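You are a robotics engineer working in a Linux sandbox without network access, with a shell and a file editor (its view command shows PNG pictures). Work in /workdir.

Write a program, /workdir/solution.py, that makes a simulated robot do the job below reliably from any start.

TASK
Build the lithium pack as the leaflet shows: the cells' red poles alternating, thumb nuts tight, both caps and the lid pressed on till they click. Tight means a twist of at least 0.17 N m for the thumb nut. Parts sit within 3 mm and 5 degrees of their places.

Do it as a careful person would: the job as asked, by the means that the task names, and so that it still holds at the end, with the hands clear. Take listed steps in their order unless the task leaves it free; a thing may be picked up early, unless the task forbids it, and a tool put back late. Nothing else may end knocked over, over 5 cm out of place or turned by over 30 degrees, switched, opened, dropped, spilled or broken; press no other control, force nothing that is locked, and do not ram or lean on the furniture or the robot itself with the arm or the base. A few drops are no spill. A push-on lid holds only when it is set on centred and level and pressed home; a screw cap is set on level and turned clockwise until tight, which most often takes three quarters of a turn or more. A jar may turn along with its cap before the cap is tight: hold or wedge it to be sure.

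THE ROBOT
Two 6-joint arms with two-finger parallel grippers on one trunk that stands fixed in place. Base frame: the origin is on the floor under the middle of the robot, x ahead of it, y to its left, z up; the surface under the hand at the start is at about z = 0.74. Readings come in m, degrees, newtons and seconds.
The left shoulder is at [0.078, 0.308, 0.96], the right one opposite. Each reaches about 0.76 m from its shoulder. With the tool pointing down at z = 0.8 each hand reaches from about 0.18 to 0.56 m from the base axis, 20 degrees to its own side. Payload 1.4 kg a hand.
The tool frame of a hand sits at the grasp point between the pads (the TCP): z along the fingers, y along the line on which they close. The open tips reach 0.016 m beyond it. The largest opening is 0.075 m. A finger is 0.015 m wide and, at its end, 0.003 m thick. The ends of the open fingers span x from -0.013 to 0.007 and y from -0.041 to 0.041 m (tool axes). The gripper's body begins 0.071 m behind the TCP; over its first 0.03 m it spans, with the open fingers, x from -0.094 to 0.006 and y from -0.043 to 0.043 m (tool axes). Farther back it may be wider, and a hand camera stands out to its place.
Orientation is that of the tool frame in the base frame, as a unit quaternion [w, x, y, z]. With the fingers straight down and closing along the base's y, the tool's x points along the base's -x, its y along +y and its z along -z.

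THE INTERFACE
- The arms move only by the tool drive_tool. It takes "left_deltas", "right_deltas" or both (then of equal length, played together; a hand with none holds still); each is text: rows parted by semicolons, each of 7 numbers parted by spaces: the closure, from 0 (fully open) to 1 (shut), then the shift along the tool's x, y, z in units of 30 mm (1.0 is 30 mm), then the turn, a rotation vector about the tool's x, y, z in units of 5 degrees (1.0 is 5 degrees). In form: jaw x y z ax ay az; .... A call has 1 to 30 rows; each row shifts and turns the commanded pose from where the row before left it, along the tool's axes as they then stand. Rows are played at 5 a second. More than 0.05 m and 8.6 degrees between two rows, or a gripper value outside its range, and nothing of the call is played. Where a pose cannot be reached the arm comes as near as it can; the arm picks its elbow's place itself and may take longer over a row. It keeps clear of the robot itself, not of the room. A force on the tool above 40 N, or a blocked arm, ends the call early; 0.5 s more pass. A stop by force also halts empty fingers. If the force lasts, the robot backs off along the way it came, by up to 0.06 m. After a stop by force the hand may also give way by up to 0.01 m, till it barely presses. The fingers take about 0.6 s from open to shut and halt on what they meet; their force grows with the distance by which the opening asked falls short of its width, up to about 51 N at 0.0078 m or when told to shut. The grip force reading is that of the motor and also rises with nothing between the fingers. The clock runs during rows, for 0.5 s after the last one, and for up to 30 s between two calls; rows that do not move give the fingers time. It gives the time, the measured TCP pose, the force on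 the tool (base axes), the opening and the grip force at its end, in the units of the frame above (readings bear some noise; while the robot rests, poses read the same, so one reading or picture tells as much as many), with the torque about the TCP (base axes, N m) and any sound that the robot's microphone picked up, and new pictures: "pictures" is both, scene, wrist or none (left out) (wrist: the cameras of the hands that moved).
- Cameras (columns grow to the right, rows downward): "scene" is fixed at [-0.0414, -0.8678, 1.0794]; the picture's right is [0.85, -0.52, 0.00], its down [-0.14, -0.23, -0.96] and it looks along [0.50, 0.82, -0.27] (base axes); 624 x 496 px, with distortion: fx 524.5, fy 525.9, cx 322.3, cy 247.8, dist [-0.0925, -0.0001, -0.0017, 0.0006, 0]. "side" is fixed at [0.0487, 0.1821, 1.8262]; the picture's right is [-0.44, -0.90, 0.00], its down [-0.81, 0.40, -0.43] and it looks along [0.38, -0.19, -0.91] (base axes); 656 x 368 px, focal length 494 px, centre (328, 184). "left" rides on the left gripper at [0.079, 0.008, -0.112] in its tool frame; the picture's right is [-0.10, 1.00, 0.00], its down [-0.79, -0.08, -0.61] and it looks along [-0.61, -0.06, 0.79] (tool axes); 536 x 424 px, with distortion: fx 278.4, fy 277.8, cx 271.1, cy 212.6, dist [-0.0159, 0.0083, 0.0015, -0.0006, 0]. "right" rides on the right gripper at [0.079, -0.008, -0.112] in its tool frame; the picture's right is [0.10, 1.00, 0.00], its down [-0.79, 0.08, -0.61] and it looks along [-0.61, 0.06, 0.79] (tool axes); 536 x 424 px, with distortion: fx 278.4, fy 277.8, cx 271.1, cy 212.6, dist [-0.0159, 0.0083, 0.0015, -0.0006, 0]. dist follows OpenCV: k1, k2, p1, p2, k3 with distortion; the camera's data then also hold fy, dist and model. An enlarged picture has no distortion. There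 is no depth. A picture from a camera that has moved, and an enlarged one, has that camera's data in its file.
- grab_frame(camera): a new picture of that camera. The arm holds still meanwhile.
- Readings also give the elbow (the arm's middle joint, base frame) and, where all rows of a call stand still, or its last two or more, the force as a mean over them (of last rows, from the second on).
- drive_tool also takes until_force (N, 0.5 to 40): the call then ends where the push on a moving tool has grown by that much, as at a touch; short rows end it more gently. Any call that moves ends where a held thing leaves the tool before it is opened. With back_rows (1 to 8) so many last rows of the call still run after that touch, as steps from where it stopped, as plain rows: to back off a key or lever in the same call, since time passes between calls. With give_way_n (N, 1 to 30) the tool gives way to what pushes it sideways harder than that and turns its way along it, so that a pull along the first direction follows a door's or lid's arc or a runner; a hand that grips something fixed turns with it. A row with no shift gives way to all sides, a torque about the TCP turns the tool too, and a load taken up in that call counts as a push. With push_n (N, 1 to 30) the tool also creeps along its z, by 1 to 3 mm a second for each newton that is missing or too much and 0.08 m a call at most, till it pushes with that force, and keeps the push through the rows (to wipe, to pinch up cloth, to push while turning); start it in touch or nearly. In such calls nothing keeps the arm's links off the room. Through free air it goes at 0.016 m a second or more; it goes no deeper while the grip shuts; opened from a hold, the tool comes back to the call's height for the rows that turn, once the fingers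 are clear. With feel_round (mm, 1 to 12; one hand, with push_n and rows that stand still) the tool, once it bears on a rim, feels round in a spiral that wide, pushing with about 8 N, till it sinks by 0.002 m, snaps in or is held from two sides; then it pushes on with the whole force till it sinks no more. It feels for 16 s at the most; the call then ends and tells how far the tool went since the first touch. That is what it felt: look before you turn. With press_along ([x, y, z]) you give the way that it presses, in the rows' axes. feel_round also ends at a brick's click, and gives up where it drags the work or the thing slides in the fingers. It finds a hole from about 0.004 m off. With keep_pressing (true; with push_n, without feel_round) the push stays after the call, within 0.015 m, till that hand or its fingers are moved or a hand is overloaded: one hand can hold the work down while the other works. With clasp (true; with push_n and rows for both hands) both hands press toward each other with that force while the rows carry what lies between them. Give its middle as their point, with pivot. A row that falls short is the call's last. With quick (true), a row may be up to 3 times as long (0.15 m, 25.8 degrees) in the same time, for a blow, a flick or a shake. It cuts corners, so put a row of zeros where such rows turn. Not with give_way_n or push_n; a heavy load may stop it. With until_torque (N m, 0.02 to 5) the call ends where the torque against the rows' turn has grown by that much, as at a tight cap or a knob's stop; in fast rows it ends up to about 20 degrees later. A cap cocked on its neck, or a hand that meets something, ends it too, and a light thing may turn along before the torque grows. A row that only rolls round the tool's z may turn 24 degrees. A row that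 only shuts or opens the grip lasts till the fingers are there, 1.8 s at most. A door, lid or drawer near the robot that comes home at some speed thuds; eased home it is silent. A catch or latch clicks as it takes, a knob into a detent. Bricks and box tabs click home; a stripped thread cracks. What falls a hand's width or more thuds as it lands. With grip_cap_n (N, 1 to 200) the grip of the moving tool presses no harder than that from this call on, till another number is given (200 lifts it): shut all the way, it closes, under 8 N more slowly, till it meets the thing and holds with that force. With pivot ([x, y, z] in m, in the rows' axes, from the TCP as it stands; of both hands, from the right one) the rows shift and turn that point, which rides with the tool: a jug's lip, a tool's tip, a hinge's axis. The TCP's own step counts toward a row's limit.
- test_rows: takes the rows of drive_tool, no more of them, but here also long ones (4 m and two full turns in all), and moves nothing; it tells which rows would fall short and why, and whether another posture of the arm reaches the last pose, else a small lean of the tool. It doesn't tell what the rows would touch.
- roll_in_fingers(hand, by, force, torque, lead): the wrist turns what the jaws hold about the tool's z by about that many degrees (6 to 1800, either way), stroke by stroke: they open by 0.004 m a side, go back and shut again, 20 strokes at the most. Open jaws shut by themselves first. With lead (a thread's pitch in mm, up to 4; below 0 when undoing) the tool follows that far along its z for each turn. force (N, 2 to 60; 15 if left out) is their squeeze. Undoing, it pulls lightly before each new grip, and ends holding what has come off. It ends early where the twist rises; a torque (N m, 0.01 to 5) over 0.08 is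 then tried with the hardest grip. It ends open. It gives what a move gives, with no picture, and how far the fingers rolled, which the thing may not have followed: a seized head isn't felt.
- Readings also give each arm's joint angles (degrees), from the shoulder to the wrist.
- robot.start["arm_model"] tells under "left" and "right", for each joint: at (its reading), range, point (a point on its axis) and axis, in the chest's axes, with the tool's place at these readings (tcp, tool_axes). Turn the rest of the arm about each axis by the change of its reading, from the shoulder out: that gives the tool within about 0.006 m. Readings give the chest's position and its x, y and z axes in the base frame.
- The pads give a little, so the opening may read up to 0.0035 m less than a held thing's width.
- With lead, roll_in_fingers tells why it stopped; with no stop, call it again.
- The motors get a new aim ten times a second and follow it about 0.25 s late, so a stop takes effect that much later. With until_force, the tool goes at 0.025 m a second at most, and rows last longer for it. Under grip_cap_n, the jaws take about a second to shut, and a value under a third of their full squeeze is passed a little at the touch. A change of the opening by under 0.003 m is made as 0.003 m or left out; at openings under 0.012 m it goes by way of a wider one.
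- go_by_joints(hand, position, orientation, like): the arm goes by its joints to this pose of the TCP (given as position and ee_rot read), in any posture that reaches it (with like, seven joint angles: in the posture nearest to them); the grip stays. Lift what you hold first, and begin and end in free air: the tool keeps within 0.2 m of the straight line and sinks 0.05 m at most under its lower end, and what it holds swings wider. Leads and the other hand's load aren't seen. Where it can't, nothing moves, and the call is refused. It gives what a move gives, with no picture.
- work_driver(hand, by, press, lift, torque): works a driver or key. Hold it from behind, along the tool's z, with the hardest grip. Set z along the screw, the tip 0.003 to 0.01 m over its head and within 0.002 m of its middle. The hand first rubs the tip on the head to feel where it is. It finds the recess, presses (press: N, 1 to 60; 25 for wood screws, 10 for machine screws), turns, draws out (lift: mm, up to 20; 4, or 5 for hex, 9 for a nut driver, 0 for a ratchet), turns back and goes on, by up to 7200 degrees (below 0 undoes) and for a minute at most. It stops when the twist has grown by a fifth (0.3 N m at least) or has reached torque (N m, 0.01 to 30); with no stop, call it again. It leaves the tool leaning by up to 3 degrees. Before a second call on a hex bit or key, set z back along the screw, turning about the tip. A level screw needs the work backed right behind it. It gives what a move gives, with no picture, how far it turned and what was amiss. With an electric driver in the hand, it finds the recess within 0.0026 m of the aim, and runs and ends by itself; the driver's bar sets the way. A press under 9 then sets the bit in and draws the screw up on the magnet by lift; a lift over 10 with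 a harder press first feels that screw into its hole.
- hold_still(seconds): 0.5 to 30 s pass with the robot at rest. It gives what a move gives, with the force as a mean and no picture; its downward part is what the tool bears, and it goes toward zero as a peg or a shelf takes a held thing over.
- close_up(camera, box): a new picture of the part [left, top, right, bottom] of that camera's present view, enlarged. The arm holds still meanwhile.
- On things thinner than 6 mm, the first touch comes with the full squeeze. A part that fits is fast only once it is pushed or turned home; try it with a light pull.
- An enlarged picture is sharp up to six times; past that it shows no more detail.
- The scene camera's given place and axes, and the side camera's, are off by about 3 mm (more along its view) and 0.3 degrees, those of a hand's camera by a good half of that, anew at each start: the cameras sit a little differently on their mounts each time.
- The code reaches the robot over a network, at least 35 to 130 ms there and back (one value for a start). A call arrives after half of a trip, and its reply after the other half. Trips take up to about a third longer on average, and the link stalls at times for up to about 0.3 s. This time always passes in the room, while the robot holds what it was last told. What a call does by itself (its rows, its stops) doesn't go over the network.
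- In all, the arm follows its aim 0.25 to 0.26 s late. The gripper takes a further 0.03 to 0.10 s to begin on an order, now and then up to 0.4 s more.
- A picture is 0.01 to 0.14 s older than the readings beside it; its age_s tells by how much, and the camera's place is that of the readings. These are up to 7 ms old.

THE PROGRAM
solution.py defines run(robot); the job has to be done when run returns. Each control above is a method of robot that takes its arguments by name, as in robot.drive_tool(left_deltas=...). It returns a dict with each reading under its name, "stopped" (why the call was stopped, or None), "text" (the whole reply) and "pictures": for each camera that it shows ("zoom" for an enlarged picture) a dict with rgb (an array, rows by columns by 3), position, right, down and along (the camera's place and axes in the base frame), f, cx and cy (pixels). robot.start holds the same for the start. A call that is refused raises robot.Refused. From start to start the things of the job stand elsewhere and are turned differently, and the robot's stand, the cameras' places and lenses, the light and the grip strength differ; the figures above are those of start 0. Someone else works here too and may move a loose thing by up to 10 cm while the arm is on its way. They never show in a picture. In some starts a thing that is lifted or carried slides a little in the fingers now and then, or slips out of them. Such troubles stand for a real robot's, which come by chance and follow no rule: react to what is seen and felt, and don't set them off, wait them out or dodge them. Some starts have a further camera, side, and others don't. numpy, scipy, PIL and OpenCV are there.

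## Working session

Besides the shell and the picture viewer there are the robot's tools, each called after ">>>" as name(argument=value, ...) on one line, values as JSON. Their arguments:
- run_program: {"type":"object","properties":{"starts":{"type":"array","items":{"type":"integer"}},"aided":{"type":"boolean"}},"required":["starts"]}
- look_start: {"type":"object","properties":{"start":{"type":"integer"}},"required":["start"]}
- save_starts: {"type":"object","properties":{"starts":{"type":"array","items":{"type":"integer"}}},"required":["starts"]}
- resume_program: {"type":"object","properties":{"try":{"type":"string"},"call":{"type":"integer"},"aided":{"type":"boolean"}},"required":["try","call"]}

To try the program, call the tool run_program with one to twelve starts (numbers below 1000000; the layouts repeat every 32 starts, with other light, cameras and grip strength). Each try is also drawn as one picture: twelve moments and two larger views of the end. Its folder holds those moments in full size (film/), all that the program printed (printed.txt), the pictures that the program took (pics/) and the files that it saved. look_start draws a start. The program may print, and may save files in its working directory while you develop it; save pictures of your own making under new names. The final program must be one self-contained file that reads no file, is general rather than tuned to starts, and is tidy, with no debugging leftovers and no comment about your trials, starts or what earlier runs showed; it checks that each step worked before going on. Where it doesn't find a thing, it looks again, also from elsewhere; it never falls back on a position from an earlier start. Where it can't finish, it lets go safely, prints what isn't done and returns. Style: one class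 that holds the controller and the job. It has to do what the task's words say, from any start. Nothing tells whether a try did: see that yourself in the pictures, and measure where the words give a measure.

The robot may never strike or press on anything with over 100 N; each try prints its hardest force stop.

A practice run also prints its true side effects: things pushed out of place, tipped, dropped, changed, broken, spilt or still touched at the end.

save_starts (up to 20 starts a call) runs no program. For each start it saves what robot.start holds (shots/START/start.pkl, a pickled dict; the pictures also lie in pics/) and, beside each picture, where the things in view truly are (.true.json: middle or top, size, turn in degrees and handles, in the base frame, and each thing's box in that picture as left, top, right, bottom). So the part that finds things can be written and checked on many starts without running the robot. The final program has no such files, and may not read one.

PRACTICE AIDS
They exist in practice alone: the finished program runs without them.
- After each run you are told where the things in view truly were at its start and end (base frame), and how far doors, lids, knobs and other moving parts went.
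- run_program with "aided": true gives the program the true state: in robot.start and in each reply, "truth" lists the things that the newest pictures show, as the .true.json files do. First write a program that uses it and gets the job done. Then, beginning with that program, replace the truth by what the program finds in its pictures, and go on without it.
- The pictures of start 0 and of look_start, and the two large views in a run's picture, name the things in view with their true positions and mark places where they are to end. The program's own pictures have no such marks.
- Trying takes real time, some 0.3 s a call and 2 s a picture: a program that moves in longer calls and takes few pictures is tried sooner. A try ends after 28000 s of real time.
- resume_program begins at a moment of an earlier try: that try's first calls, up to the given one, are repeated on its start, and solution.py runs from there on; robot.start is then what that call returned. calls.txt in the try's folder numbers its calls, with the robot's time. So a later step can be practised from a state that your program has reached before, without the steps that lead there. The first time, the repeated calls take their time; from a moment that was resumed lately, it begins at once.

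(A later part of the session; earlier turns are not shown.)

```bash
cd /workdir; cat src/75_plan.py src/35_job.py
```

```text
    # ------------------------------------------------------------ planning

    def ease(self, hand, kind, poses, seated=False):
        """The cost of each turn and grasp on a kind at each pose; infinite where the arm cannot lift it there."""
        grip, screwing = GRIPS[kind], kind == "nut" and seated
        tools, balls = poses[..., None, None, :, :] @ grip.turns[:, None] @ grip.poses, hand_balls(opening_for(kind, grip.widths.max()))
        tilts, costs = np.arccos(np.clip(-tools[..., 2, 2], -1, 1)) / DEG, np.full(tools.shape[:-2], np.inf)
        fair = (tilts < (5 if screwing else 62)) & (grip.hinged == (lies_flat(poses) & (kind == "cell"))[..., None, None])
        fair[fair] = (tools[fair][:, 2] @ np.c_[balls[:, :3], np.ones(len(balls))].T - balls[:, 3]).min(1) > TABLE
        if fair.any():
            tools = tools[fair]
            outward = (tools[:, :3, 3] - hand.base) * [1, 1, 0]
            tools = rigid(outward * (4 + grip.weight / 2) * MM / norm(outward, axis=1)[:, None]) @ tools
            poses = [tools, raised(tools, grip.rise if seated else grip.bite + LIFT)]
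            joints = self.reach(hand, np.array(poses + [tools @ planar(0, 0, 0, turn * DEG) for turn in (-45, 45) * screwing]))
            spare, stretch = leeway(joints).min(0), np.maximum(0, -joints[..., 2].min(0) / (15 * DEG) - 2.4)
            effort = (tilts[fair] / 20)**4 + 3 * stretch**2 if seated else (tilts[fair] / 30)**2 + stretch**2
            costs[fair] = np.where(spare > 2 * DEG, effort + 2 * np.maximum(0, 1 - spare / (12 * DEG)), np.inf)
        return costs + grip.costs

    def options(self, hand, thing, pose, seated=False, skew=np.eye(4), skip=(), extra=()):
        """Like ease, for one pose, and with what stands round it.  A grasp that was tried there before costs more."""
        grip, costs = GRIPS[thing.kind], self.ease(hand, thing.kind, pose @ skew, seated)
        costs[:, grip.hanging & (seated or twist(skew).any())] = np.inf
        for width in set(grip.widths):
            turn, grasp = np.nonzero(np.isfinite(costs) & (grip.widths == width))
            if len(turn):
                tools = pose @ skew @ grip.turns[turn] @ grip.poses[grasp]
                gaps = self.room(hand, tools, hand_balls(opening_for(thing.kind, width, skew)), (thing, *skip), extra)
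                sight = self.clearance(tools, SIGHT, (thing, *skip), extra)
                tries = sum(abs((tools - tool) * [1, 1, 1, 25]).max((1, 2)) < 0.3 for tool in self.tried)
                costs[turn, grasp] += np.where(gaps > (0 if seated else 2 * MM),
                                               3 * np.maximum(0, 1 - gaps / 0.008) + 8 * (sight < 0) + 2 * tries, np.inf)
        return costs

    def takes(self, thing, skip=(), extra=()):
        """Each hand's costs of taking a thing, with the least skew that brings it into reach."""
        grip = GRIPS[thing.kind]
        if thing.parent in self.hands:
            return [np.where((hand is thing.parent) & (np.arange(len(grip.poses)) == thing.grasp), 0, np.inf)[None] for hand in self.hands], np.eye(4)
        found = []
        for skew in grip.skews if thing.parent is None and thing.pose[2, 2] > 0.9 else grip.skews[:1]:
            costs = [self.options(hand, thing, self.world(thing), thing.parent is self.case, skew, skip, extra) for hand in self.hands]
            found.append((np.min(costs) + 20 * norm(twist(skew)[3:] * [2, 2, 1]), costs, skew))
            if np.isfinite(found[0][0]):
                break
        return min(found, key=lambda option: option[0])[1:]

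    def goal(self, seat):
        """A seat's pose in the case; small parts go where the cells' studs really are."""
        if seat.kind not in SMALL:
            return seat.pose
        studs = np.vstack([apply(other.part.pose, STUDS) for other in self.seats if other.kind == "cell"])
        holes = apply(seat.pose, np.outer((-0.025, 0.025) if seat.kind == "bar" else (0,), X))
        studs = studs[norm(holes[:, None] - studs, axis=2).argmin(1)]
        x, y, _ = studs[-1] - studs[0]
        return planar(*studs.mean(0)[:2], seat.pose[2, 3], np.arctan2(y, x))

    @staticmethod
    def transfer(hand, thing, takes, puts, spot=None, skew=np.eye(4)):
        """The cheapest way of carrying a thing in one grasp, from the costs of taking and of putting it."""
        grip, costs = GRIPS[thing.kind], takes.min(0) + puts.min(0)
        grasp = costs.argmin()
        take, put = (grip.turns[end[:, grasp].argmin()] @ grip.poses[grasp] for end in (takes, puts))
        return Record(cost=costs[grasp], hand=hand, thing=thing, spot=spot, skew=skew, grasp=grasp, take=take, put=put)

    def on_table(self, kind, poses):
        middle, edges = footprint(kind, poses)
        return ((middle - abs(edges).sum(-1) > self.table[0]) & (middle + abs(edges).sum(-1) < self.table[1])).all(-1)

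    def free_spots(self, thing, keep_off):
        """Poses for a thing on the bare table; for one that is not upright, in all its rests."""
        grip, dice = GRIPS[thing.kind], self.dice
        rests = grip.rests[:1 if self.world(thing)[2, 2] > 0.9 else None]
        spots = planar(*dice.uniform(*self.table, (20000, 2)).T, TABLE, dice.uniform(-np.pi, np.pi, 20000)) @ dice.choice(rests, 20000)
        spots = spots[self.on_table(thing.kind, spots)]
        for kind, pose, margin in [*keep_off, *((t.kind, self.world(t), 0.065 if t is self.case else 0.022) for t in self.others(thing))]:
            spots = spots[apart(thing.kind, spots, kind, pose) > margin]
        return spots[:30000 * len(rests) // len(grip.turns) // len(grip.poses)]

    def uprising(self, cell):
        """A move that hinges a flat cell up on its bottom edge, which may slide along.  The tool turns with it as far as it can."""
        grip, start, angles = GRIPS["cell"], cell.pose, np.linspace(0, 86, 12) * DEG
        along, moves = start[:3, 2] * [1, 1, 0], []
        edge, turns = rigid(start[:3, 3] - 0.018 * Z), np.outer(angles, np.cross(along, Z))
        for hand, slide in product(self.hands, (0, 0.02, 0.04, 0.06, 0.09, 0.13)):
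            poses = rigid(np.outer(np.minimum(angles / 0.8, 1), slide * along)) @ edge @ rigid(turn=turns) @ inv(edge) @ start
            crowding = sum(apart("cell", poses[-1], other.kind, self.world(other)) < 0.003 for other in self.others(cell))
            studs, costs = apply(poses, 0.11 * Z[None])[:, 0], self.options(hand, cell, start)[0]
            for grasp, share in product(np.flatnonzero(np.isfinite(costs)), (1, 0.85, 0.7, 0.55)):
                tools = rigid(studs, share * turns) @ rigid(-studs[0]) @ start @ grip.poses[grasp]
                if leeway(self.reach(hand, tools)).min() > 0 and self.room(hand, tools, hand_balls(WIDEST), [cell]).min() > 0:
                    moves.append(Record(cost=costs[grasp] + RELAY + 20 * (crowding + 1 - share + abs(slide - 0.02)), hand=hand, thing=cell,
                                        spot=poses[-1], skew=np.eye(4), grasp=grasp, take=grip.poses[grasp], tools=tools))
        return min(moves, key=by_cost, default=Record(cost=np.inf))

    def relay(self, thing, onward=None, keep_off=()):
        """A transfer to a free spot from which the thing can be taken on, at the onward costs by hand and grasp.

        A thing that is toppled or far off may need further relays."""
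        if thing.kind == "cell" and lies_flat(self.world(thing)):
            return self.uprising(thing)
        grip, start, spots = GRIPS[thing.kind], self.world(thing), self.free_spots(thing, keep_off)
        onward = [costs.min(0) for costs in onward] if onward else [np.where(grip.poses[:, 2, 2] < -0.8, 0, np.inf)] * 2
        takes, skew = self.takes(thing)
        if np.isinf(takes).all() or not len(spots):
            return Record(cost=np.inf)

        def cheapest(theres, ends):
            return np.min([(there + end).min(-1) for there, end in zip(theres, ends)], 0)

        easy = [self.ease(hand, thing.kind, spots).min(1) for hand in self.hands]
        for _ in range(2):
            further = 2 * RELAY + cheapest(easy, onward)[:, None]
            onward = [np.minimum(end, (there + further).min(0)) for there, end in zip(easy, onward)]
        detour, moves = RELAY + 8 * norm(spots[:, :3, 3] - start[:3, 3], axis=1), []
        costs = cheapest(easy, [take.min(0) for take in takes]) + cheapest(easy, onward) + detour
        for k in costs.argsort()[:min(12, np.isfinite(costs).sum())]:
            there = [self.options(hand, thing, spots[k]) for hand in self.hands]
            moves.append(min((self.transfer(hand, thing, *ends, spots[k], skew) for hand, *ends in zip(self.hands, takes, there)), key=by_cost))
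            moves[-1].cost += cheapest([costs.min(0) for costs in there], onward) + detour[k]
        return min(moves, key=by_cost, default=Record(cost=np.inf))

    def plan_shove(self, thing):
        """A push with the shut fingertips that brings a thing out into the open.  It swings away from the line of the push."""
        start, dice, balls = self.world(thing), self.dice, hand_balls(0)
        middle, edges = footprint(thing.kind, start)
        sides = edges.T[np.argsort(-norm(edges, axis=0))[:2]]
        out, along = np.moveaxis(dice.choice([sides, -sides, sides[::-1], -sides[::-1]], 4000), 1, 0)
        aside, slant, length, yaw, tilt = dice.uniform((-0.8, -0.5, 0.03, -np.pi, -0.3), (0.8, 0.5, 0.13, np.pi, 0.7), (4000, 5)).T[..., None]
        lines = planar(*(middle + out + aside * along).T[..., None], TABLE + 0.006, np.arctan2(-out[:, 1:], -out[:, :1]) + slant)
        ahead, abeam = (inv(lines) @ np.r_[middle, 0, 1]).T[:2, 0, :, None]
        ways, lever, bearing = length * np.linspace(0, 1, 7), np.hypot(ahead, abeam), np.arctan2(abeam, ahead)
        swings = 2 * np.arctan(np.tan(bearing / 2) * np.exp(ways * lever / (lever**2 + 0.3 * np.square(edges).sum()))) - bearing
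        poses = lines @ planar(ways, 0, 0, swings) @ inv(lines) @ start
        tools = lines @ planar(ways * (1 + 0.02 / length) - 0.014, 0, 0, yaw + 0 * ways) @ rigid(turn=-tilt[..., None] * Y) @ DOWN @ rigid(-0.016 * Z)
        gaps = np.array([apart(thing.kind, poses, other.kind, self.world(other)) for other in self.others(thing)])
        fair = (gaps >= np.minimum(0.01, gaps[..., :1] - MM)).all((0, 2)) & self.on_table(thing.kind, poses[:, -1]) & (abs(swings[:, -1]) < 1)
        tops = apply(poses[:, -1], BOUNDS[thing.kind][1:] * Z)[:, 0]
        costs = 40 * abs(tops[:, 0] - 0.42) - 30 * np.minimum(gaps[..., -1], 0.09).min(0) + dice.uniform(0, 2, 4000)
        moves = []
        for k, hand in product(np.flatnonzero(fair)[costs[fair].argsort()], self.hands):
            way = np.r_[raised(tools[k, :1], 0.04), tools[k]]
            if (len(moves) < 40 and leeway(self.reach(hand, way)).min() > 3 * DEG and self.room(hand, way[:2], balls).min() > 2 * MM
                    and self.room(hand, way, balls, [thing]).min() > 2 * MM):
                ends = [min(12, *(self.options(either, thing, pose).min() for either in self.hands)) for pose in poses[k, [4, 6]]]
                moves.append(Record(cost=costs[k] + np.mean(ends), hand=hand, thing=thing, spot=poses[k, -1], tools=inv(start) @ tools[k]))
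        return min(moves, key=by_cost, default=Record(cost=np.inf))

    def plan_roll(self, lid):
        """A stroke of the shut fingertips on a tipped lid's upper wall, which rolls it back onto its rim."""
        spot, balls, moves = lid.pose @ planar(0, -0.0535), hand_balls(0), []
        if spot[0, 3] < self.table[0, 0] + 0.02 or any(apart("lid", spot, t.kind, t.pose) < -0.02 for t in self.others(lid) if not t.parent):
            return Record(cost=np.inf)
        poses = lid.pose @ rigid(turn=np.outer(np.r_[0, 0:57:7, 56, 56] * DEG, X))
        pressed = np.outer(np.r_[-8, 14:23, -55, -65] * MM, Z)
        for hand, along, yaw, tilt in product(self.hands, (0, -0.05, 0.05), np.arange(12) * 30 * DEG, (0, 0.35, 0.7)):
            tips = poses @ rigid((along, 0.022, 0.107) - pressed)
            tools = rigid(tips[:, :3, 3], yaw * Z) @ rigid(turn=-tilt * Y) @ DOWN @ rigid(-0.016 * Z)
            beside = lid.pose @ rigid(np.maximum(pressed, 0)) @ inv(poses) @ tools
            if (leeway(self.reach(hand, tools)).min() > 5 * DEG and self.room(hand, tools, balls, [lid]).min() > 5 * MM
                    and self.clearance(beside, balls[balls[:, 2] < -0.02]).min() > 0):
                moves.append(Record(cost=3 * tilt + 20 * abs(along) + self.dice.uniform(), hand=hand, thing=lid, spot=spot,
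                                    tools=inv(lid.pose) @ tools))
        return min(moves, key=by_cost, default=Record(cost=np.inf))

    def loose(self, kind=None):
        return [t for t in self.others() if t.kind in GRIPS and t is not self.case and kind in (None, t.kind)
                and not any(seat.part is t and seat.done for seat in self.seats)]

    def hinders(self, other, part):
        """Whether there would be more grasps on a part without another thing."""
        return np.isfinite(self.takes(part, [other])[0]).any(1).sum() > np.isfinite(self.takes(part)[0]).any(1).sum()

    def make_way(self, other, part):
        """A transfer that takes another thing well away from a part and from the arm's way to it."""
        start = self.world(part)
        inward = min(((hand.base - start[:3, 3]) * [1, 1, 0] for hand in self.hands), key=norm)
        for margin in np.multiply((1, 0.7, 0.45), 0.055 + BOUNDS[other.kind][1, 2]):
            move = self.relay(other, keep_off=[(part.kind, rigid(share * inward) @ start, margin) for share in (0, 0.15, 0.3)])
            if np.isfinite(move.cost):
                break
        return move

    def plan(self, seat):
        """The next transfer towards filling a seat: straight to it, by way of the table, or of a thing that is in the way.

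        A part that lies on the pack goes first."""
        astray = [part for part in self.loose(seat.kind) if apart(part.kind, self.world(part), "case", self.case.pose) < -5 * MM]
        parts = [seat.part] if seat.part else astray or self.loose(seat.kind)
        if not parts:
            return None
        puts = [self.options(hand, parts[0], self.case.pose @ self.goal(seat), True) for hand in self.hands]
        moves = [self.transfer(hand, part, self.options(hand, part, self.world(part), part.parent is self.case), put)
                 for part in parts for hand, put in zip(self.hands, puts)]
        if seat.part:
            return min((move for move in moves if np.isfinite(move.cost)), key=by_cost, default=None)
        if min(map(by_cost, moves)) > RELAY + 5:
            moves += [self.relay(part, puts) for part in parts]
        for part, other in product(parts, self.loose()):
            if np.isinf(min(map(by_cost, moves))) and other.parent is None and other is not part and self.hinders(other, part):
                moves.append(self.make_way(other, part))
        best = min(moves, key=by_cost)
        return best if np.isfinite(best.cost) else None

    def convenience(self, poses, margin):
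        """What it costs to build the pack with the case at each of these poses, or by a margin farther off."""
        total, radii, left = 0, np.arange(0.15, 0.72, 0.0075), self.hands[0]
        for kind in dict.fromkeys(seat.kind for seat in self.seats if not seat.done):
            seats, yaws = [seat for seat in self.seats if seat.kind == kind], np.arange(0, 360 / len(GRIPS[kind].turns), 7.5) * DEG
            grid = planar(left.base[0] + radii[:, None], left.base[1], TABLE + seats[0].pose[2, 3], yaws + 0 * radii[:, None])
            table = np.minimum(self.ease(left, kind, grid, True).min((2, 3)), 100)
            far = [np.mean([np.isinf(self.ease(hand, kind, self.world(part))).all() for part in self.loose(kind)] or [0]) for hand in self.hands]
            for seat in seats:
                goals, costs = poses @ seat.pose, []
                for hand, share in zip(self.hands, far):
                    x, y = (goals[:, :2, 3] - hand.base[:2]).T
                    rows = np.minimum(np.searchsorted(radii, np.hypot(x, y) + margin), len(radii) - 1)
                    columns = (heading(goals) - np.arctan2(y, x)) // (7.5 * DEG) + [[0], [1]]
                    costs.append(table[rows, columns.astype(int) % len(yaws)].max(0) + RELAY * share)
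                total += np.min(costs, 0) * (not seat.done)
        return total

    def plan_case(self):
        """A slide of the case to where the hands reach all its seats, with what stands in its way; None if it may stay."""
        start, shares = self.case.pose, np.linspace(0, 1, 9)
        steps = np.array(list(product(np.arange(-14, 5) * 0.015, np.arange(-20, 21) * 0.015, np.arange(-12, 13) * 7.5 * DEG)))
        poses = planar(*(start[:2, 3] + steps[:, :2]).T, start[2, 3], heading(start) + steps[:, 2])
        fitting = self.on_table("case", poses) & steps.any(1)
        steps, poses = steps[fitting], poses[fitting]
        stay, *costs = self.convenience(np.r_[[start], poses], np.r_[0.002, np.full(len(poses), 0.010)])
        costs = np.array(costs) + 2 * RELAY + 60 * norm(steps[:, :2], axis=1) + 6 * abs(steps[:, 2])
        ways = np.array([start[0, 3], start[1, 3], heading(start)]) + steps[:, None] * shares[:, None]
        ways = planar(ways[..., 0], ways[..., 1], start[2, 3], ways[..., 2])
        standing = [thing for thing in self.others(self.case) if thing.parent is None]
        gaps = np.array([apart("case", ways, thing.kind, thing.pose) for thing in standing])
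        blocking = (gaps[..., 1:] < np.minimum(0.015, gaps[..., :1] - MM)).any(2) | (gaps[..., -1] < np.minimum(0.025, gaps[..., 0] - MM))
        costs += np.array([{"rack": 1000, "lid": 2 * RELAY}.get(thing.kind, RELAY) for thing in standing]) @ blocking
        takes = [self.options(hand, self.case, start) for hand in self.hands]
        for k in costs.argsort()[:min(200, (costs < stay).sum())]:
            along = [take + self.ease(hand, "case", ways[k]).max(0) for hand, take in zip(self.hands, takes)]
            move = min((self.transfer(hand, self.case, both, both, ways[k]) for hand, both in zip(self.hands, along)), key=by_cost)
            if np.isfinite(move.cost):
                move.blockers = [thing for thing, blocks in zip(standing, blocking[:, k]) if blocks]
                return move
        return None
# ---------------------------------------------------------------- the pack, and how its parts are gripped

STOCK = {"case": 1, "rack": 1, "cell": 4, "lid": 1, "spacer": 3, "bar": 3, "nut": 6, "red cap": 1, "black cap": 1}
FLOOR, STUD_SPAN, COLLAR_SPAN = 5, 56, 61
STUDS = np.array([[0, -25, 105], [0, 25, 105]]) * MM
# The leaflet's steps: kind, and x, y, z (mm) and yaw in the case.  The marks are on its -y wall, with + at the -x end.
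LEAFLET = ([("spacer", x, 0, FLOOR, 0) for x in (-50, 0, 50)]
           + [("cell", x, 0, FLOOR, yaw) for x, yaw in ((-75, 0), (25, 0), (-25, 180), (75, 180))]
           + [("bar", x, y, FLOOR + 105, 0) for x, y in ((-50, 25), (0, -25), (50, 25))]
           + [("nut", x, y, FLOOR + 107, 0) for x, y in ((-75, 25), (-25, 25), (-25, -25), (25, -25), (25, 25), (75, 25))]
           + [("red cap", -75, -25, FLOOR + 105, 0), ("black cap", 75, -25, FLOOR + 105, 0), ("lid", 0, 0, 57.5, 0)])


def toppled(kind, turn):
    """The pose of a kind that has turned over and lies on the origin."""
    corners = apply(rigid(turn=turn * DEG), assemble(SOLIDS[kind]).corners)
    low, high = corners.min(0), corners.max(0)
    return rigid(-np.r_[(low + high)[:2] / 2, low[2]], turn * DEG)


def resting(sides, tip, bite, tilts, rest=np.eye(4)):
    """One way for a kind to rest, with grasps on its sides (yaw, width, cost, x, y) at the fingertips' height and bite."""
    grasps = []
    for (yaw, width, cost, x, y), tilt in product(sides, np.array(tilts) * DEG):
        height = tip + bite / 2 * np.cos(tilt) + max(5 * np.sin(tilt), -7 * np.sin(tilt))
        pose = inv(rest) @ planar(x * MM, y * MM, height * MM, yaw * DEG) @ rigid(turn=-tilt * Y) @ DOWN @ rigid((bite / 2 - 16) * MM * Z)
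        grasps.append((pose, width * MM, cost))
    return Record(rest=rest, grasps=grasps, bite=bite * MM, middle=rigid((tip + bite / 2) * MM * Z))


def grip(turns, upright, *fallen, gap=5, entry=0, rise=0, weight=0.0, skews=((0, 0),)):
    """How a kind is handled.  A grasp that suits two of its rests turns it from one to the other.

    It looks the same in so many turns.  The fingers open by gap on each side.  Its seat takes it from entry
    above, and it clears the pack at rise.  Where it is hard to reach, the closing fingers may skew and lean it."""
    poses, widths, costs = map(np.array, zip(*(grasp for way in (upright, *fallen) for grasp in way.grasps)))
    rests = {way.rest.tobytes(): way.rest for way in (upright, *fallen)}
    return Record(poses=poses, widths=widths, costs=costs, rests=np.array(list(rests.values())), hinged=widths == COLLAR_SPAN * MM,
                  hanging=widths == STUD_SPAN * MM,
                  turns=planar(0, 0, 0, np.arange(turns) * 2 * np.pi / turns), bite=upright.bite, gap=gap * MM,
                  entry=entry * MM, rise=max(entry + 10, rise) * MM, weight=weight,
                  skews=[upright.middle @ rigid(turn=skew * DEG * Z) @ rigid(turn=lean * DEG * Y) @ inv(upright.middle) for skew, lean in skews])


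def opening_for(kind, width, skew=np.eye(4)):
    """How far the fingers open for a grasp."""
    return min(WIDEST, width + 2 * GRIPS[kind].gap + abs(twist(skew)[3:]) @ [0, 0.034, 0.063])


def round_grip(kind, width, length, tip, bite, middle, entry):
    sides, lying = [(0, width, 0, 0, 0)], toppled(kind, 90 * Y)
    return grip(24, resting(sides, tip, bite, ROLLING), resting([(0, width, 2, 0, 0)], min(tip + 2.5, 15), 9, (55,)),
                resting([(yaw, width, 0, middle, 0) for yaw in (0, 180)], (width - bite) / 2, bite, (0, 25), lying),
                resting([(yaw, length, 1, 0, 0) for yaw in (90, -90)], 4, 13, (0,), lying),
                resting(sides, bite - 6.5, bite, (-38, 52), toppled(kind, 180 * Y)), entry=entry)


def awkward_cell():
    """A far cell that faces the arm is lifted by its studs.  Lying flat, it is too wide for the fingers, which hinge it up by them."""
    yield resting([(yaw, STUD_SPAN, 5, 0, 0) for yaw in (0, 180)], 105.5, 12, (40, 52, 60))
    for flip in planar(0, 0, 0, np.array([0, np.pi])):
        on_edge, flat = toppled("cell", 90 * X) @ flip, toppled("cell", 90 * Y) @ flip
        yield resting([(yaw, 36, 1, 0, 0) for yaw in (90, -90)], 53, 27, (0, 25), on_edge)
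        yield resting([(0, COLLAR_SPAN, 0, 56.5, 0)], 9, 12, (0, -20, -35), flat)
        yield resting([(180, COLLAR_SPAN, 0, 57.5, 0)], 8, 12, (48,), flat)


def lies_flat(poses):
    return abs(poses[..., 2, 0]) > 0.7


WIDEST, LIFT, RELAY = 0.075, 0.012, 5
TILTS = (-20, 0, 10, 20, 30, 40, 52)
ROLLING = TILTS + (-45, -38, 45)
GRIPS = {
    "case": grip(2, resting([(yaw, 8, 0, 97.5, 0) for yaw in (90, -90)] + [(yaw, 12, 1, x, 46.5) for yaw in (0, 180) for x in (-25, 25)],
                            48, 20, (0, 15, 30)), gap=8),
    "spacer": grip(2, resting([(90, 12, 0, 0, 0)], 42, 20, ROLLING + (60,)),
                   resting([(yaw, 62, 0, 0, 0) for yaw in (90, -90)], 2, 9, (-38, 0, 25, 45, 52), toppled("spacer", 90 * Y)),
                   resting([], 68, 20, (), toppled("spacer", 90 * X)), gap=7, entry=64),
    "cell": grip(1, resting([(yaw, 36, abs(y) / 5, 0, y) for yaw in (90, -90) for y in (0, -22, 22)], 73, 27, ROLLING + (60,)),
                 *awkward_cell(), gap=4, entry=64, rise=120, weight=5.7, skews=list(product((0, 20, -20), (0, 10, -10, 20, -20)))),
    "bar": grip(2, resting([(90, 17, 0, 0, 0), (0, 20.5, 2.5, 0, 0)], 3.5, 10, ROLLING),
                resting([(yaw, 13.5, 0, 0, 0) for yaw in (0, 180)], 5, 12, (0, 20, 40), toppled("bar", 90 * X)),
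                resting([(90, 72.4, 2, 0, 0)], 6, 12, (-38, 0, 52), toppled("bar", 180 * X)),
                entry=10, skews=[(skew, 0) for skew in (0, 20, -20)]),
    "nut": round_grip("nut", 21.5, 23.5, 15, 9, 6, entry=8),
    "red cap": round_grip("red cap", 22, 22, 8, 14, -1, entry=10),
    "black cap": round_grip("black cap", 22, 22, 8, 14, -1, entry=10),
    "lid": grip(2, resting([(0, 14.4, 0, 0, 0)], 90, 21, TILTS[1:] + (60,)), gap=7, entry=11, rise=85, weight=1.5,
                skews=[(skew, 0) for skew in (0, 20, -20, 35, -35, 50, -50)]),
}
CLICKING, TIGHT, HOVER = ("red cap", "black cap", "lid"), 0.22, 0.006
ROUND_ABOUT = [radius * MM * np.array([np.cos(2.4 * k), np.sin(2.4 * k), 0])
               for k, radius in enumerate((0, 0, 1.2, 1.2, 1.2, 2, 2, 2, 2.6, 2.6))]
ON_NUT = raised(GRIPS["nut"].poses[TILTS.index(0)], 1.5 * MM)
```

```bash
cd /workdir; cat src/80_job.py src/90_run.py
```

```text
    # ------------------------------------------------------------ looking again

    def look_at(self, point):
        """Takes a picture of a point from a viewpoint chosen by chance among the easy ones."""
        yaws, tilts, ranges = np.array(list(product(np.arange(-90, 91, 30) * DEG, np.arange(0, 46, 15) * DEG, (0.24, 0.3, 0.36)))).T
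        views = []
        for hand in self.hands:
            x, y, _ = point - hand.base
            poses = (planar(*point, np.arctan2(y, x) + yaws) @ rigid(turn=-tilts[:, None] * Y) @ DOWN
                     @ rigid(-hand.mount[:3, 3] - np.outer(ranges, (-0.3, 0, 0.95))))
            good = (leeway(self.reach(hand, poses)) > 3 * DEG) & (self.room(hand, poses, hand_balls(WIDEST)) > 0.03) & (poses[:, 2, 3] > TABLE + 0.15)
            costs = 6 * ranges + tilts + 4 * norm(poses[:, :3, 3] - hand.pose[:3, 3], axis=1) + self.dice.uniform(0, 1.5, len(poses))
            views += [Record(cost=cost, hand=hand, pose=pose) for cost, pose in zip(costs[good], poses[good])]
        if views:
            best = min(views, key=by_cost)
            self.employ(best.hand)
            self.travel(best.hand, best.pose)
            self.set_jaws(best.hand, WIDEST)
            return self.look(best.hand)

    def search(self, wanted):
        """Looks for missing things wherever they are likeliest: near their last trace, and where no picture has shown the table."""
        spots = np.stack(np.meshgrid(np.arange(self.table[0, 0] - 0.02, 0.7, 0.02), np.arange(-0.7, 0.7, 0.02), TABLE), -1)[:, :, 0]
        odds = 0.2 + (abs(spots[..., 1] - self.table[:, 1].mean()) < np.ptp(self.table[:, 1]) / 2 + 0.05)
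        for trace in [thing.trace for thing in wanted if not thing.known and thing.trace is not None]:
            odds += 100 * np.exp(-norm(spots[..., :2] - trace, axis=2) / 0.06)
        for _ in range(20):
            if all(thing.known for thing in wanted):
                return
            point = spots.reshape(-1, 3)[cv2.GaussianBlur(odds, (0, 0), 1.5).argmax()]
            view = self.look_at(point)
            odds *= np.where(norm(spots - point, axis=2) < 0.05, 0.6, 1)
            if view:
                seen = apply(inv(view.hand.camera), spots)
                shade, inside = pick(np.where(self.widen(self.hidden(view, None, False), 8), -1, view.shades), project(view.lens, seen))
                odds *= np.where(inside & (shade >= 0) & (norm(seen, axis=2) < 0.45), 0.6 - 0.4 * LIKENESS[shade, 0], 1)
        for thing in wanted:
            thing.trace = None

    def watch(self, hand, *things):
        """Takes a picture in which some things have to show, unless they are hidden."""
        for _ in range(2):
            view = self.look(hand)
            missing = [thing for thing in things if thing.misses or not thing.known]
            if not missing:
                return view
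        for thing in missing:
            if thing.parent is None or thing.misses > 5 and thing.parent not in self.hands:
                self.forget(thing)
        raise RuntimeError(f"the {missing[0].kind} is not where it should be")

    def line_up(self, hand, things, target, slack, point=np.eye(4)):
        """Nudges and looks in turn until the tool is at a pose that depends on where some things are seen."""
        for _ in range(4):
            self.settle(hand, target(), slack, point)
            self.watch(hand, *things)
            if self.near(hand, target(), 1.3 * slack, point):
                return
        if not self.near(hand, target(), slack + 3 * MM, point):
            raise RuntimeError(f"the {hand.name} hand does not line up with the {things[0].kind}")

    # ------------------------------------------------------------ taking and putting

    def take(self, move):
        """Grips a thing, having made sure by sight that it is still there and the fingers are free."""
        hand, thing, grip = move.hand, move.thing, GRIPS[move.thing.kind]
        width, skew, planned = grip.widths[move.grasp], twist(inv(move.take) @ move.skew @ move.take), self.world(thing)
        opening = opening_for(thing.kind, width, move.skew)

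        def grasp(height=0.0):
            return raised(self.world(thing) @ move.skew @ move.take, height)

        self.tried.append(grasp())
        self.employ(hand)
        self.set_jaws(hand, opening)
        self.travel(hand, self.above(hand, grasp(grip.bite + LIFT), 0.012))
        view = self.watch(hand, thing)
        if thing.kind == "cell" and not thing.parent:
            self.face(thing, [view])
        shift = twist(inv(planned) @ self.world(thing))
        if norm(shift[:3]) > 0.015 or norm(shift[3:]) > 10 * DEG or self.clearance(grasp()[None], hand_balls(opening), [thing])[0] < -MM:
            raise RuntimeError(f"things have moved round the {thing.kind}")
        self.line_up(hand, [thing], lambda: grasp(grip.bite + 0.006), 1.5 * MM)
        try:
            self.glide(hand, grasp())
            self.line_up(hand, [thing], grasp, 1.2 * MM)
            self.set_jaws(hand, 0)
            if abs(hand.opening + MM - width) > 0.004 + 0.005 * grip.hinged[move.grasp] + 0.03 * norm(skew[3:]):
                raise RuntimeError(f"the fingers missed the {thing.kind}")
        except RuntimeError:
            self.set_jaws(hand, max(opening, hand.opening + 0.008 * (hand.jaw == 1)))
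            self.glide(hand, grasp(grip.bite + LIFT))
            if thing.parent is not self.rack:
                self.forget(thing)
            raise
        if norm(skew) > 0.01:
            self.attach(thing, hand, inv(move.take), adjoint(move.take) @ (scatter(3, 1, 3, 2, 3, 2) + np.outer(skew, skew) / 9) @ adjoint(move.take).T)
        else:
            kept = np.array([1, 0, 1, 0, 1, thing.kind in ROUND])
            self.hand_over(thing, hand, inv(move.take), kept, scatter(0.3, 0.2, 0.3, 0.1, 0.5, 0.3), move.take)
        hand.held, thing.grasp = thing, move.grasp

    def lift(self, hand, height):
        """Takes up the held thing's weight, goes straight up and sees that it comes along."""
        hand.weight = GRIPS[hand.held.kind].weight
        self.glide(hand, self.above(hand, self.tool_at(hand, hand.wanted), height))
        self.watch(hand, hand.held)

    def release(self, hand, parent, level=None):
        """Lets the held thing's weight down and opens the fingers; it then rests upright, or as in a given pose."""
        thing = hand.held
        self.relax(hand)
        if level is None:
            level = (inv(parent.pose) if parent else np.eye(4)) @ self.world(thing)
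            level = planar(*level[:2, 3], level[2, 3] if parent else TABLE, heading(level))
        self.set_jaws(hand, opening_for(thing.kind, GRIPS[thing.kind].widths[thing.grasp]))
        self.hand_over(thing, parent, level, np.array([1, 1, parent is not None, 0, 0, 1]),
                       scatter(0.6, 0.6, 0.6 * bool(parent), 0.3, 0.3, 1), rigid(turn=-twist(level)[3:]))
        hand.held = None

    def withdraw(self, hand, thing):
        """Draws the open fingers clear of a thing and sees that it stays."""
        self.glide(hand, self.above(hand, hand.pose, GRIPS[thing.kind].bite + LIFT))
        self.watch(hand, thing)

    def set_down(self, move, anyhow):
        """Puts the held thing on a free spot of the table; with anyhow, also where it comes to rest too high."""
        hand, thing = move.hand, move.thing
        spot = move.spot @ move.put @ inv(GRIPS[thing.kind].poses[move.grasp]) @ self.turn_of(thing)
        self.travel(hand, raised(spot, 0.025) @ inv(thing.pose))
        self.look(hand)
        if any(apart(thing.kind, spot, other.kind, self.world(other)) < 0.005 for other in self.others(thing)):
            raise RuntimeError("the spot on the table is taken")
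        self.settle(hand, raised(spot, 0.006) @ inv(thing.pose), 3 * MM, thing.pose)
        self.glide(hand, raised(spot, -0.004) @ inv(thing.pose), 0.005)
        if (self.world(thing) - spot)[2, 3] > 0.009 and not anyhow:
            self.tried.append(hand.pose)
            self.lift(hand, 0.03)
            raise RuntimeError("something lies on the spot on the table")
        self.release(hand, None, spot)
        self.withdraw(hand, thing)

    @staticmethod
    def turn_of(thing):
        """Which of its like-looking turns a thing has in the fingers."""
        grip = GRIPS[thing.kind]
        turn = heading(grip.poses[thing.grasp] @ thing.pose)
        return planar(0, 0, 0, turn if thing.kind in ROUND else np.round(turn / np.pi) * np.pi)

    def offset(self, seat, part):
        """A part's pose as seen from its seat."""
        return inv(self.case.pose @ self.goal(seat)) @ self.world(part)

    def insert(self, move, seat):
        """Lines the held part up over its seat and lowers it in.

        A landing on the rim tells how deep the part sits in the fingers and how the arm drifts; it then tries round about."""
        hand, part, grip = move.hand, move.thing, GRIPS[seat.kind]
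        turn, aside, drift = move.put @ inv(grip.poses[move.grasp]), np.zeros(3), np.zeros(3)

        def tool(height):
            return self.case.pose @ self.goal(seat) @ rigid(aside + height * Z) @ turn @ self.turn_of(part) @ inv(part.pose)

        self.tried.append(tool(0))
        self.travel(hand, self.above(hand, tool(grip.rise), 0.01))
        self.watch(hand, self.case)
        self.clicked = False
        for aim in ROUND_ABOUT:
            aside = aim - drift
            self.line_up(hand, [self.case, part], lambda: tool(grip.entry + HOVER), 0.6 * MM, part.pose)
            hover = self.tool_at(hand, hand.wanted)
            self.glide(hand, tool(max(grip.entry - 0.015, -0.004)), 0.005)
            landing = self.offset(seat, part)[:3, 3]
            inside = landing[2] < grip.entry - 0.0035
            if not inside and not self.clicked:
                self.touch(part, landing[2] - grip.entry + 0.5 * MM)
                self.glide(hand, raised(hover, 0.002))
            if inside or self.clicked:
                seat.part = part
                return self.glide(hand, tool(-0.003))
            drift += 0.6 * np.clip(landing - aim, -3 * MM, 3 * MM) * [1, 1, 0]
            self.watch(hand, part)
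        self.lift(hand, grip.rise - grip.entry)
        raise RuntimeError(f"the {part.kind} does not go in")

    def fasten(self, hand, seat):
        """Makes the part in a seat fast, lets go and checks how it sits."""
        part = seat.part
        if seat.kind == "nut":
            self.tighten(hand, seat)
        else:
            self.press_home(hand, seat)
            self.release(hand, self.case)
        self.withdraw(hand, part)
        self.inspect(seat)

    def inspect(self, seat):
        """A seat is done if its part is fast and in place; a part that is beside it or on its rim counts as loose again."""
        offset = self.offset(seat, seat.part)
        aside, up, tilt = norm(offset[:2, 3]), offset[2, 3], np.arccos(min(offset[2, 2], 1))
        seat.done = seat.fast and aside < 4 * MM and up < 3 * MM and tilt < 5 * DEG
        if aside > 6 * MM or up > GRIPS[seat.kind].entry - 2 * MM:
            seat.part, seat.fast = None, False

    def press_home(self, hand, seat):
        """Presses a part down: a loose fit lightly, a push fit ever harder until it clicks."""
        if seat.kind not in CLICKING:
            self.bear(hand, -3.0)
            seat.fast = True
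        for force in (8, 14, 20, 24, 28):
            if not seat.fast:
                try:
                    self.bear(hand, -force)
                finally:
                    seat.fast = self.clicked

    def swing(self, hand, nut, tool, sense, widest, **options):
        """Turns the tool round a nut, clockwise for sense 1, as far as the arm can follow."""
        axis = rigid(self.world(nut)[:3, 3])
        tools = axis @ planar(0, 0, 0, -sense * np.arange(0, widest, 4) * DEG) @ inv(axis) @ tool
        path = self.reach(hand, tools)
        free = (leeway(path) > min(5 * DEG, leeway(path[0]) - DEG)) & (self.clearance(tools, hand_balls(hand.opening), [nut]) > -MM)
        return self.follow(hand, path[:2 + np.r_[free[2:], False].argmin()], **options)

    def tighten(self, hand, seat):
        """Screws a nut down stroke by stroke, until two strokes in a row end at the twist that makes it tight."""
        nut, stops = seat.part, 0

        def grasp():
            return planar(*self.world(nut)[:3, 3], heading(self.tool_at(hand, hand.wanted) @ inv(ON_NUT))) @ ON_NUT

        for _ in range(16):
            stopped = self.swing(hand, nut, self.tool_at(hand, hand.wanted), 1, 250, until_torque=TIGHT)["stopped"]
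            stops = stops + 1 if "torque" in str(stopped) else 0
            if hand.held:
                self.release(hand, self.case)
            else:
                self.set_jaws(hand, opening_for("nut", GRIPS["nut"].widths[0]))
            self.loosen(nut, scatter(0, 0, 0.7, 0, 0, 0))
            if stops == 2:
                seat.fast = True
                return
            self.swing(hand, nut, grasp(), -1, 60 if stops else 250)
            self.line_up(hand, [nut], grasp, 1.5 * MM)
            self.set_jaws(hand, 0)

    # ------------------------------------------------------------ the job

    def carry(self, move):
        if not move.hand.held:
            grip, in_case = GRIPS[move.thing.kind], move.thing.parent is self.case
            self.take(move)
            self.lift(move.hand, max(grip.bite + LIFT, in_case * grip.rise))

    def shift(self, move, anyhow=False):
        if np.isinf(move.cost):
            raise RuntimeError("there is no free spot in reach")
        if GRIPS[move.thing.kind].hinged[move.grasp]:
            return self.stand_up(move)
        self.carry(move)
        self.set_down(move, anyhow)

    def stand_up(self, move):
        """Hinges a flat cell up by its studs, lets go and looks how it stands."""
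        hand, cell = move.hand, move.thing
        self.take(move)
        self.forget(cell)
        hand.held, cell.trace = None, move.spot[:2, 3]
        self.follow(hand, self.reach(hand, move.tools @ inv(move.tools[0]) @ hand.pose), 0.01)
        self.relax(hand)
        self.set_jaws(hand, WIDEST)
        self.glide(hand, self.above(hand, hand.pose, 0.03))
        self.look(hand)
        self.search([cell])

    def shove(self, move):
        """Pushes a thing with the shut fingertips and looks where it has come to lie."""
        hand, thing = move.hand, move.thing
        self.employ(hand)
        self.set_jaws(hand, 0)
        self.travel(hand, raised(self.world(thing) @ move.tools[0], 0.04))
        self.watch(hand, thing)
        tools = self.world(thing) @ move.tools
        self.glide(hand, tools[0])
        self.settle(hand, tools[0], 2 * MM)
        self.forget(thing)
        thing.trace = move.spot[:2, 3]
        self.follow(hand, self.reach(hand, tools), 0.008)
        self.glide(hand, tools[-2])
        self.glide(hand, self.above(hand, tools[-2], 0.04))
        self.search([thing])

    def dislodge(self, seat):
        """Where no part for a seat can be taken, looks for them afresh and, if that does not help, shoves one."""
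        for part in self.loose(seat.kind):
            self.forget(part)
        self.search(self.of_kind(seat.kind))
        if self.plan(seat) is None:
            moves = [self.plan_shove(part) for part in self.loose(seat.kind) if not part.parent]
            moves += [self.plan_roll(lid) for lid in self.of_kind("tipped lid")]
            if np.isfinite(list(map(by_cost, moves))).any():
                self.shove(min(moves, key=by_cost))

    def slide_case(self, move):
        hand = move.hand
        self.take(move)
        tools = move.spot @ inv(move.spot[0]) @ hand.pose
        self.follow(hand, self.reach(hand, tools), 0.012)
        self.settle(hand, tools[-1], 4 * MM, self.case.pose, 6 * DEG)
        self.release(hand, None)
        self.loosen(self.case, scatter(3, 3, 0, 0, 0, 2))
        self.withdraw(hand, self.case)

    def bring_case(self):
        """One step towards having the case where the hands reach all its seats; True once it is there."""
        move = self.plan_case()
        if move is None:
            return True
        if not move.blockers:
            return self.slide_case(move)
        for thing in move.blockers:
            self.shift(self.relay(thing, keep_off=[("case", pose, 0.04) for pose in move.spot]))

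    def make_room(self):
        """One step towards clearing away the small parts that the cells would hem in; True once there are none."""
        pack = [Record(kind="pack", parent=None, pose=self.case.pose)]
        for part in self.loose():
            if part.kind in SMALL and np.min(self.takes(part, self.loose(), pack)[0]) > np.min(self.takes(part, self.loose())[0]) + RELAY:
                move = self.relay(part)
                if np.isfinite(move.cost):
                    return self.shift(move)
        return True

    def fill(self, seat):
        """One step towards filling a seat; True once it is filled."""
        if seat.part:
            self.inspect(seat)
        move = None if seat.done else self.plan(seat)
        if seat.done:
            return True
        if move is None:
            if self.bring_case():
                self.dislodge(seat)
        elif seat.part:
            self.take(move)
            self.fasten(move.hand, seat)
        elif move.spot is None:
            self.carry(move)
            self.insert(move, seat)
            self.fasten(move.hand, seat)
        else:
            self.shift(move)
        return seat.done

    def empty(self, hand):
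        """Lets go of what a hand holds: where it stands if it stands, else on a free spot of the table."""
        thing = hand.held
        self.drive(hand, np.zeros((2, 6)))
        if hand.opening < GRIPS[thing.kind].widths[thing.grasp] - 0.005:
            hand.held, hand.weight = None, 0.0
            self.forget(thing)
        elif thing is self.case or any(seat.part is thing for seat in self.seats):
            self.release(hand, None if thing is self.case else self.case)
            self.withdraw(hand, thing)
        else:
            self.shift(self.relay(thing), anyhow=True)
            self.forget(thing)

    def recover(self):
        """Frees the hands after a mishap, and looks for what is lost."""
        for hand in self.hands:
            if hand.held:
                self.empty(hand)
            elif hand.jaw == 1:
                self.set_jaws(hand, hand.opening + 0.01)
        self.search([thing for thing in self.things if not thing.known and thing.trace is not None])

    def persist(self, step, *arguments):
        """Repeats a step until it reports success, with a recovery after each mishap."""
        trouble = None
        for _ in range(14):
            try:
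                if trouble:
                    self.recover()
                trouble = None
                if step(*arguments):
                    return
            except RuntimeError as error:
                trouble = error
        raise RuntimeError(trouble or "a part is missing or out of reach")

    def clear_hands(self):
        for hand in self.hands:
            if hand.held:
                self.empty(hand)
            self.park(hand)
        return True

    def build(self):
        try:
            self.survey()
            self.search(self.things)
            if not self.case.known:
                raise RuntimeError("the case is not to be found")
            self.persist(self.bring_case)
            self.persist(self.make_room)
            for seat in self.seats:
                self.persist(self.fill, seat)
        except (RuntimeError, self.robot.Refused) as error:
            print(f"Stopped, as {error}. Not done:", ", ".join(seat.name for seat in self.seats if not seat.done))
        try:
            self.persist(self.clear_hands)
        except (RuntimeError, self.robot.Refused) as error:
            print(f"The hands are not clear, as {error}.")

def run(robot):
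    PackBuilder(robot).build()
```

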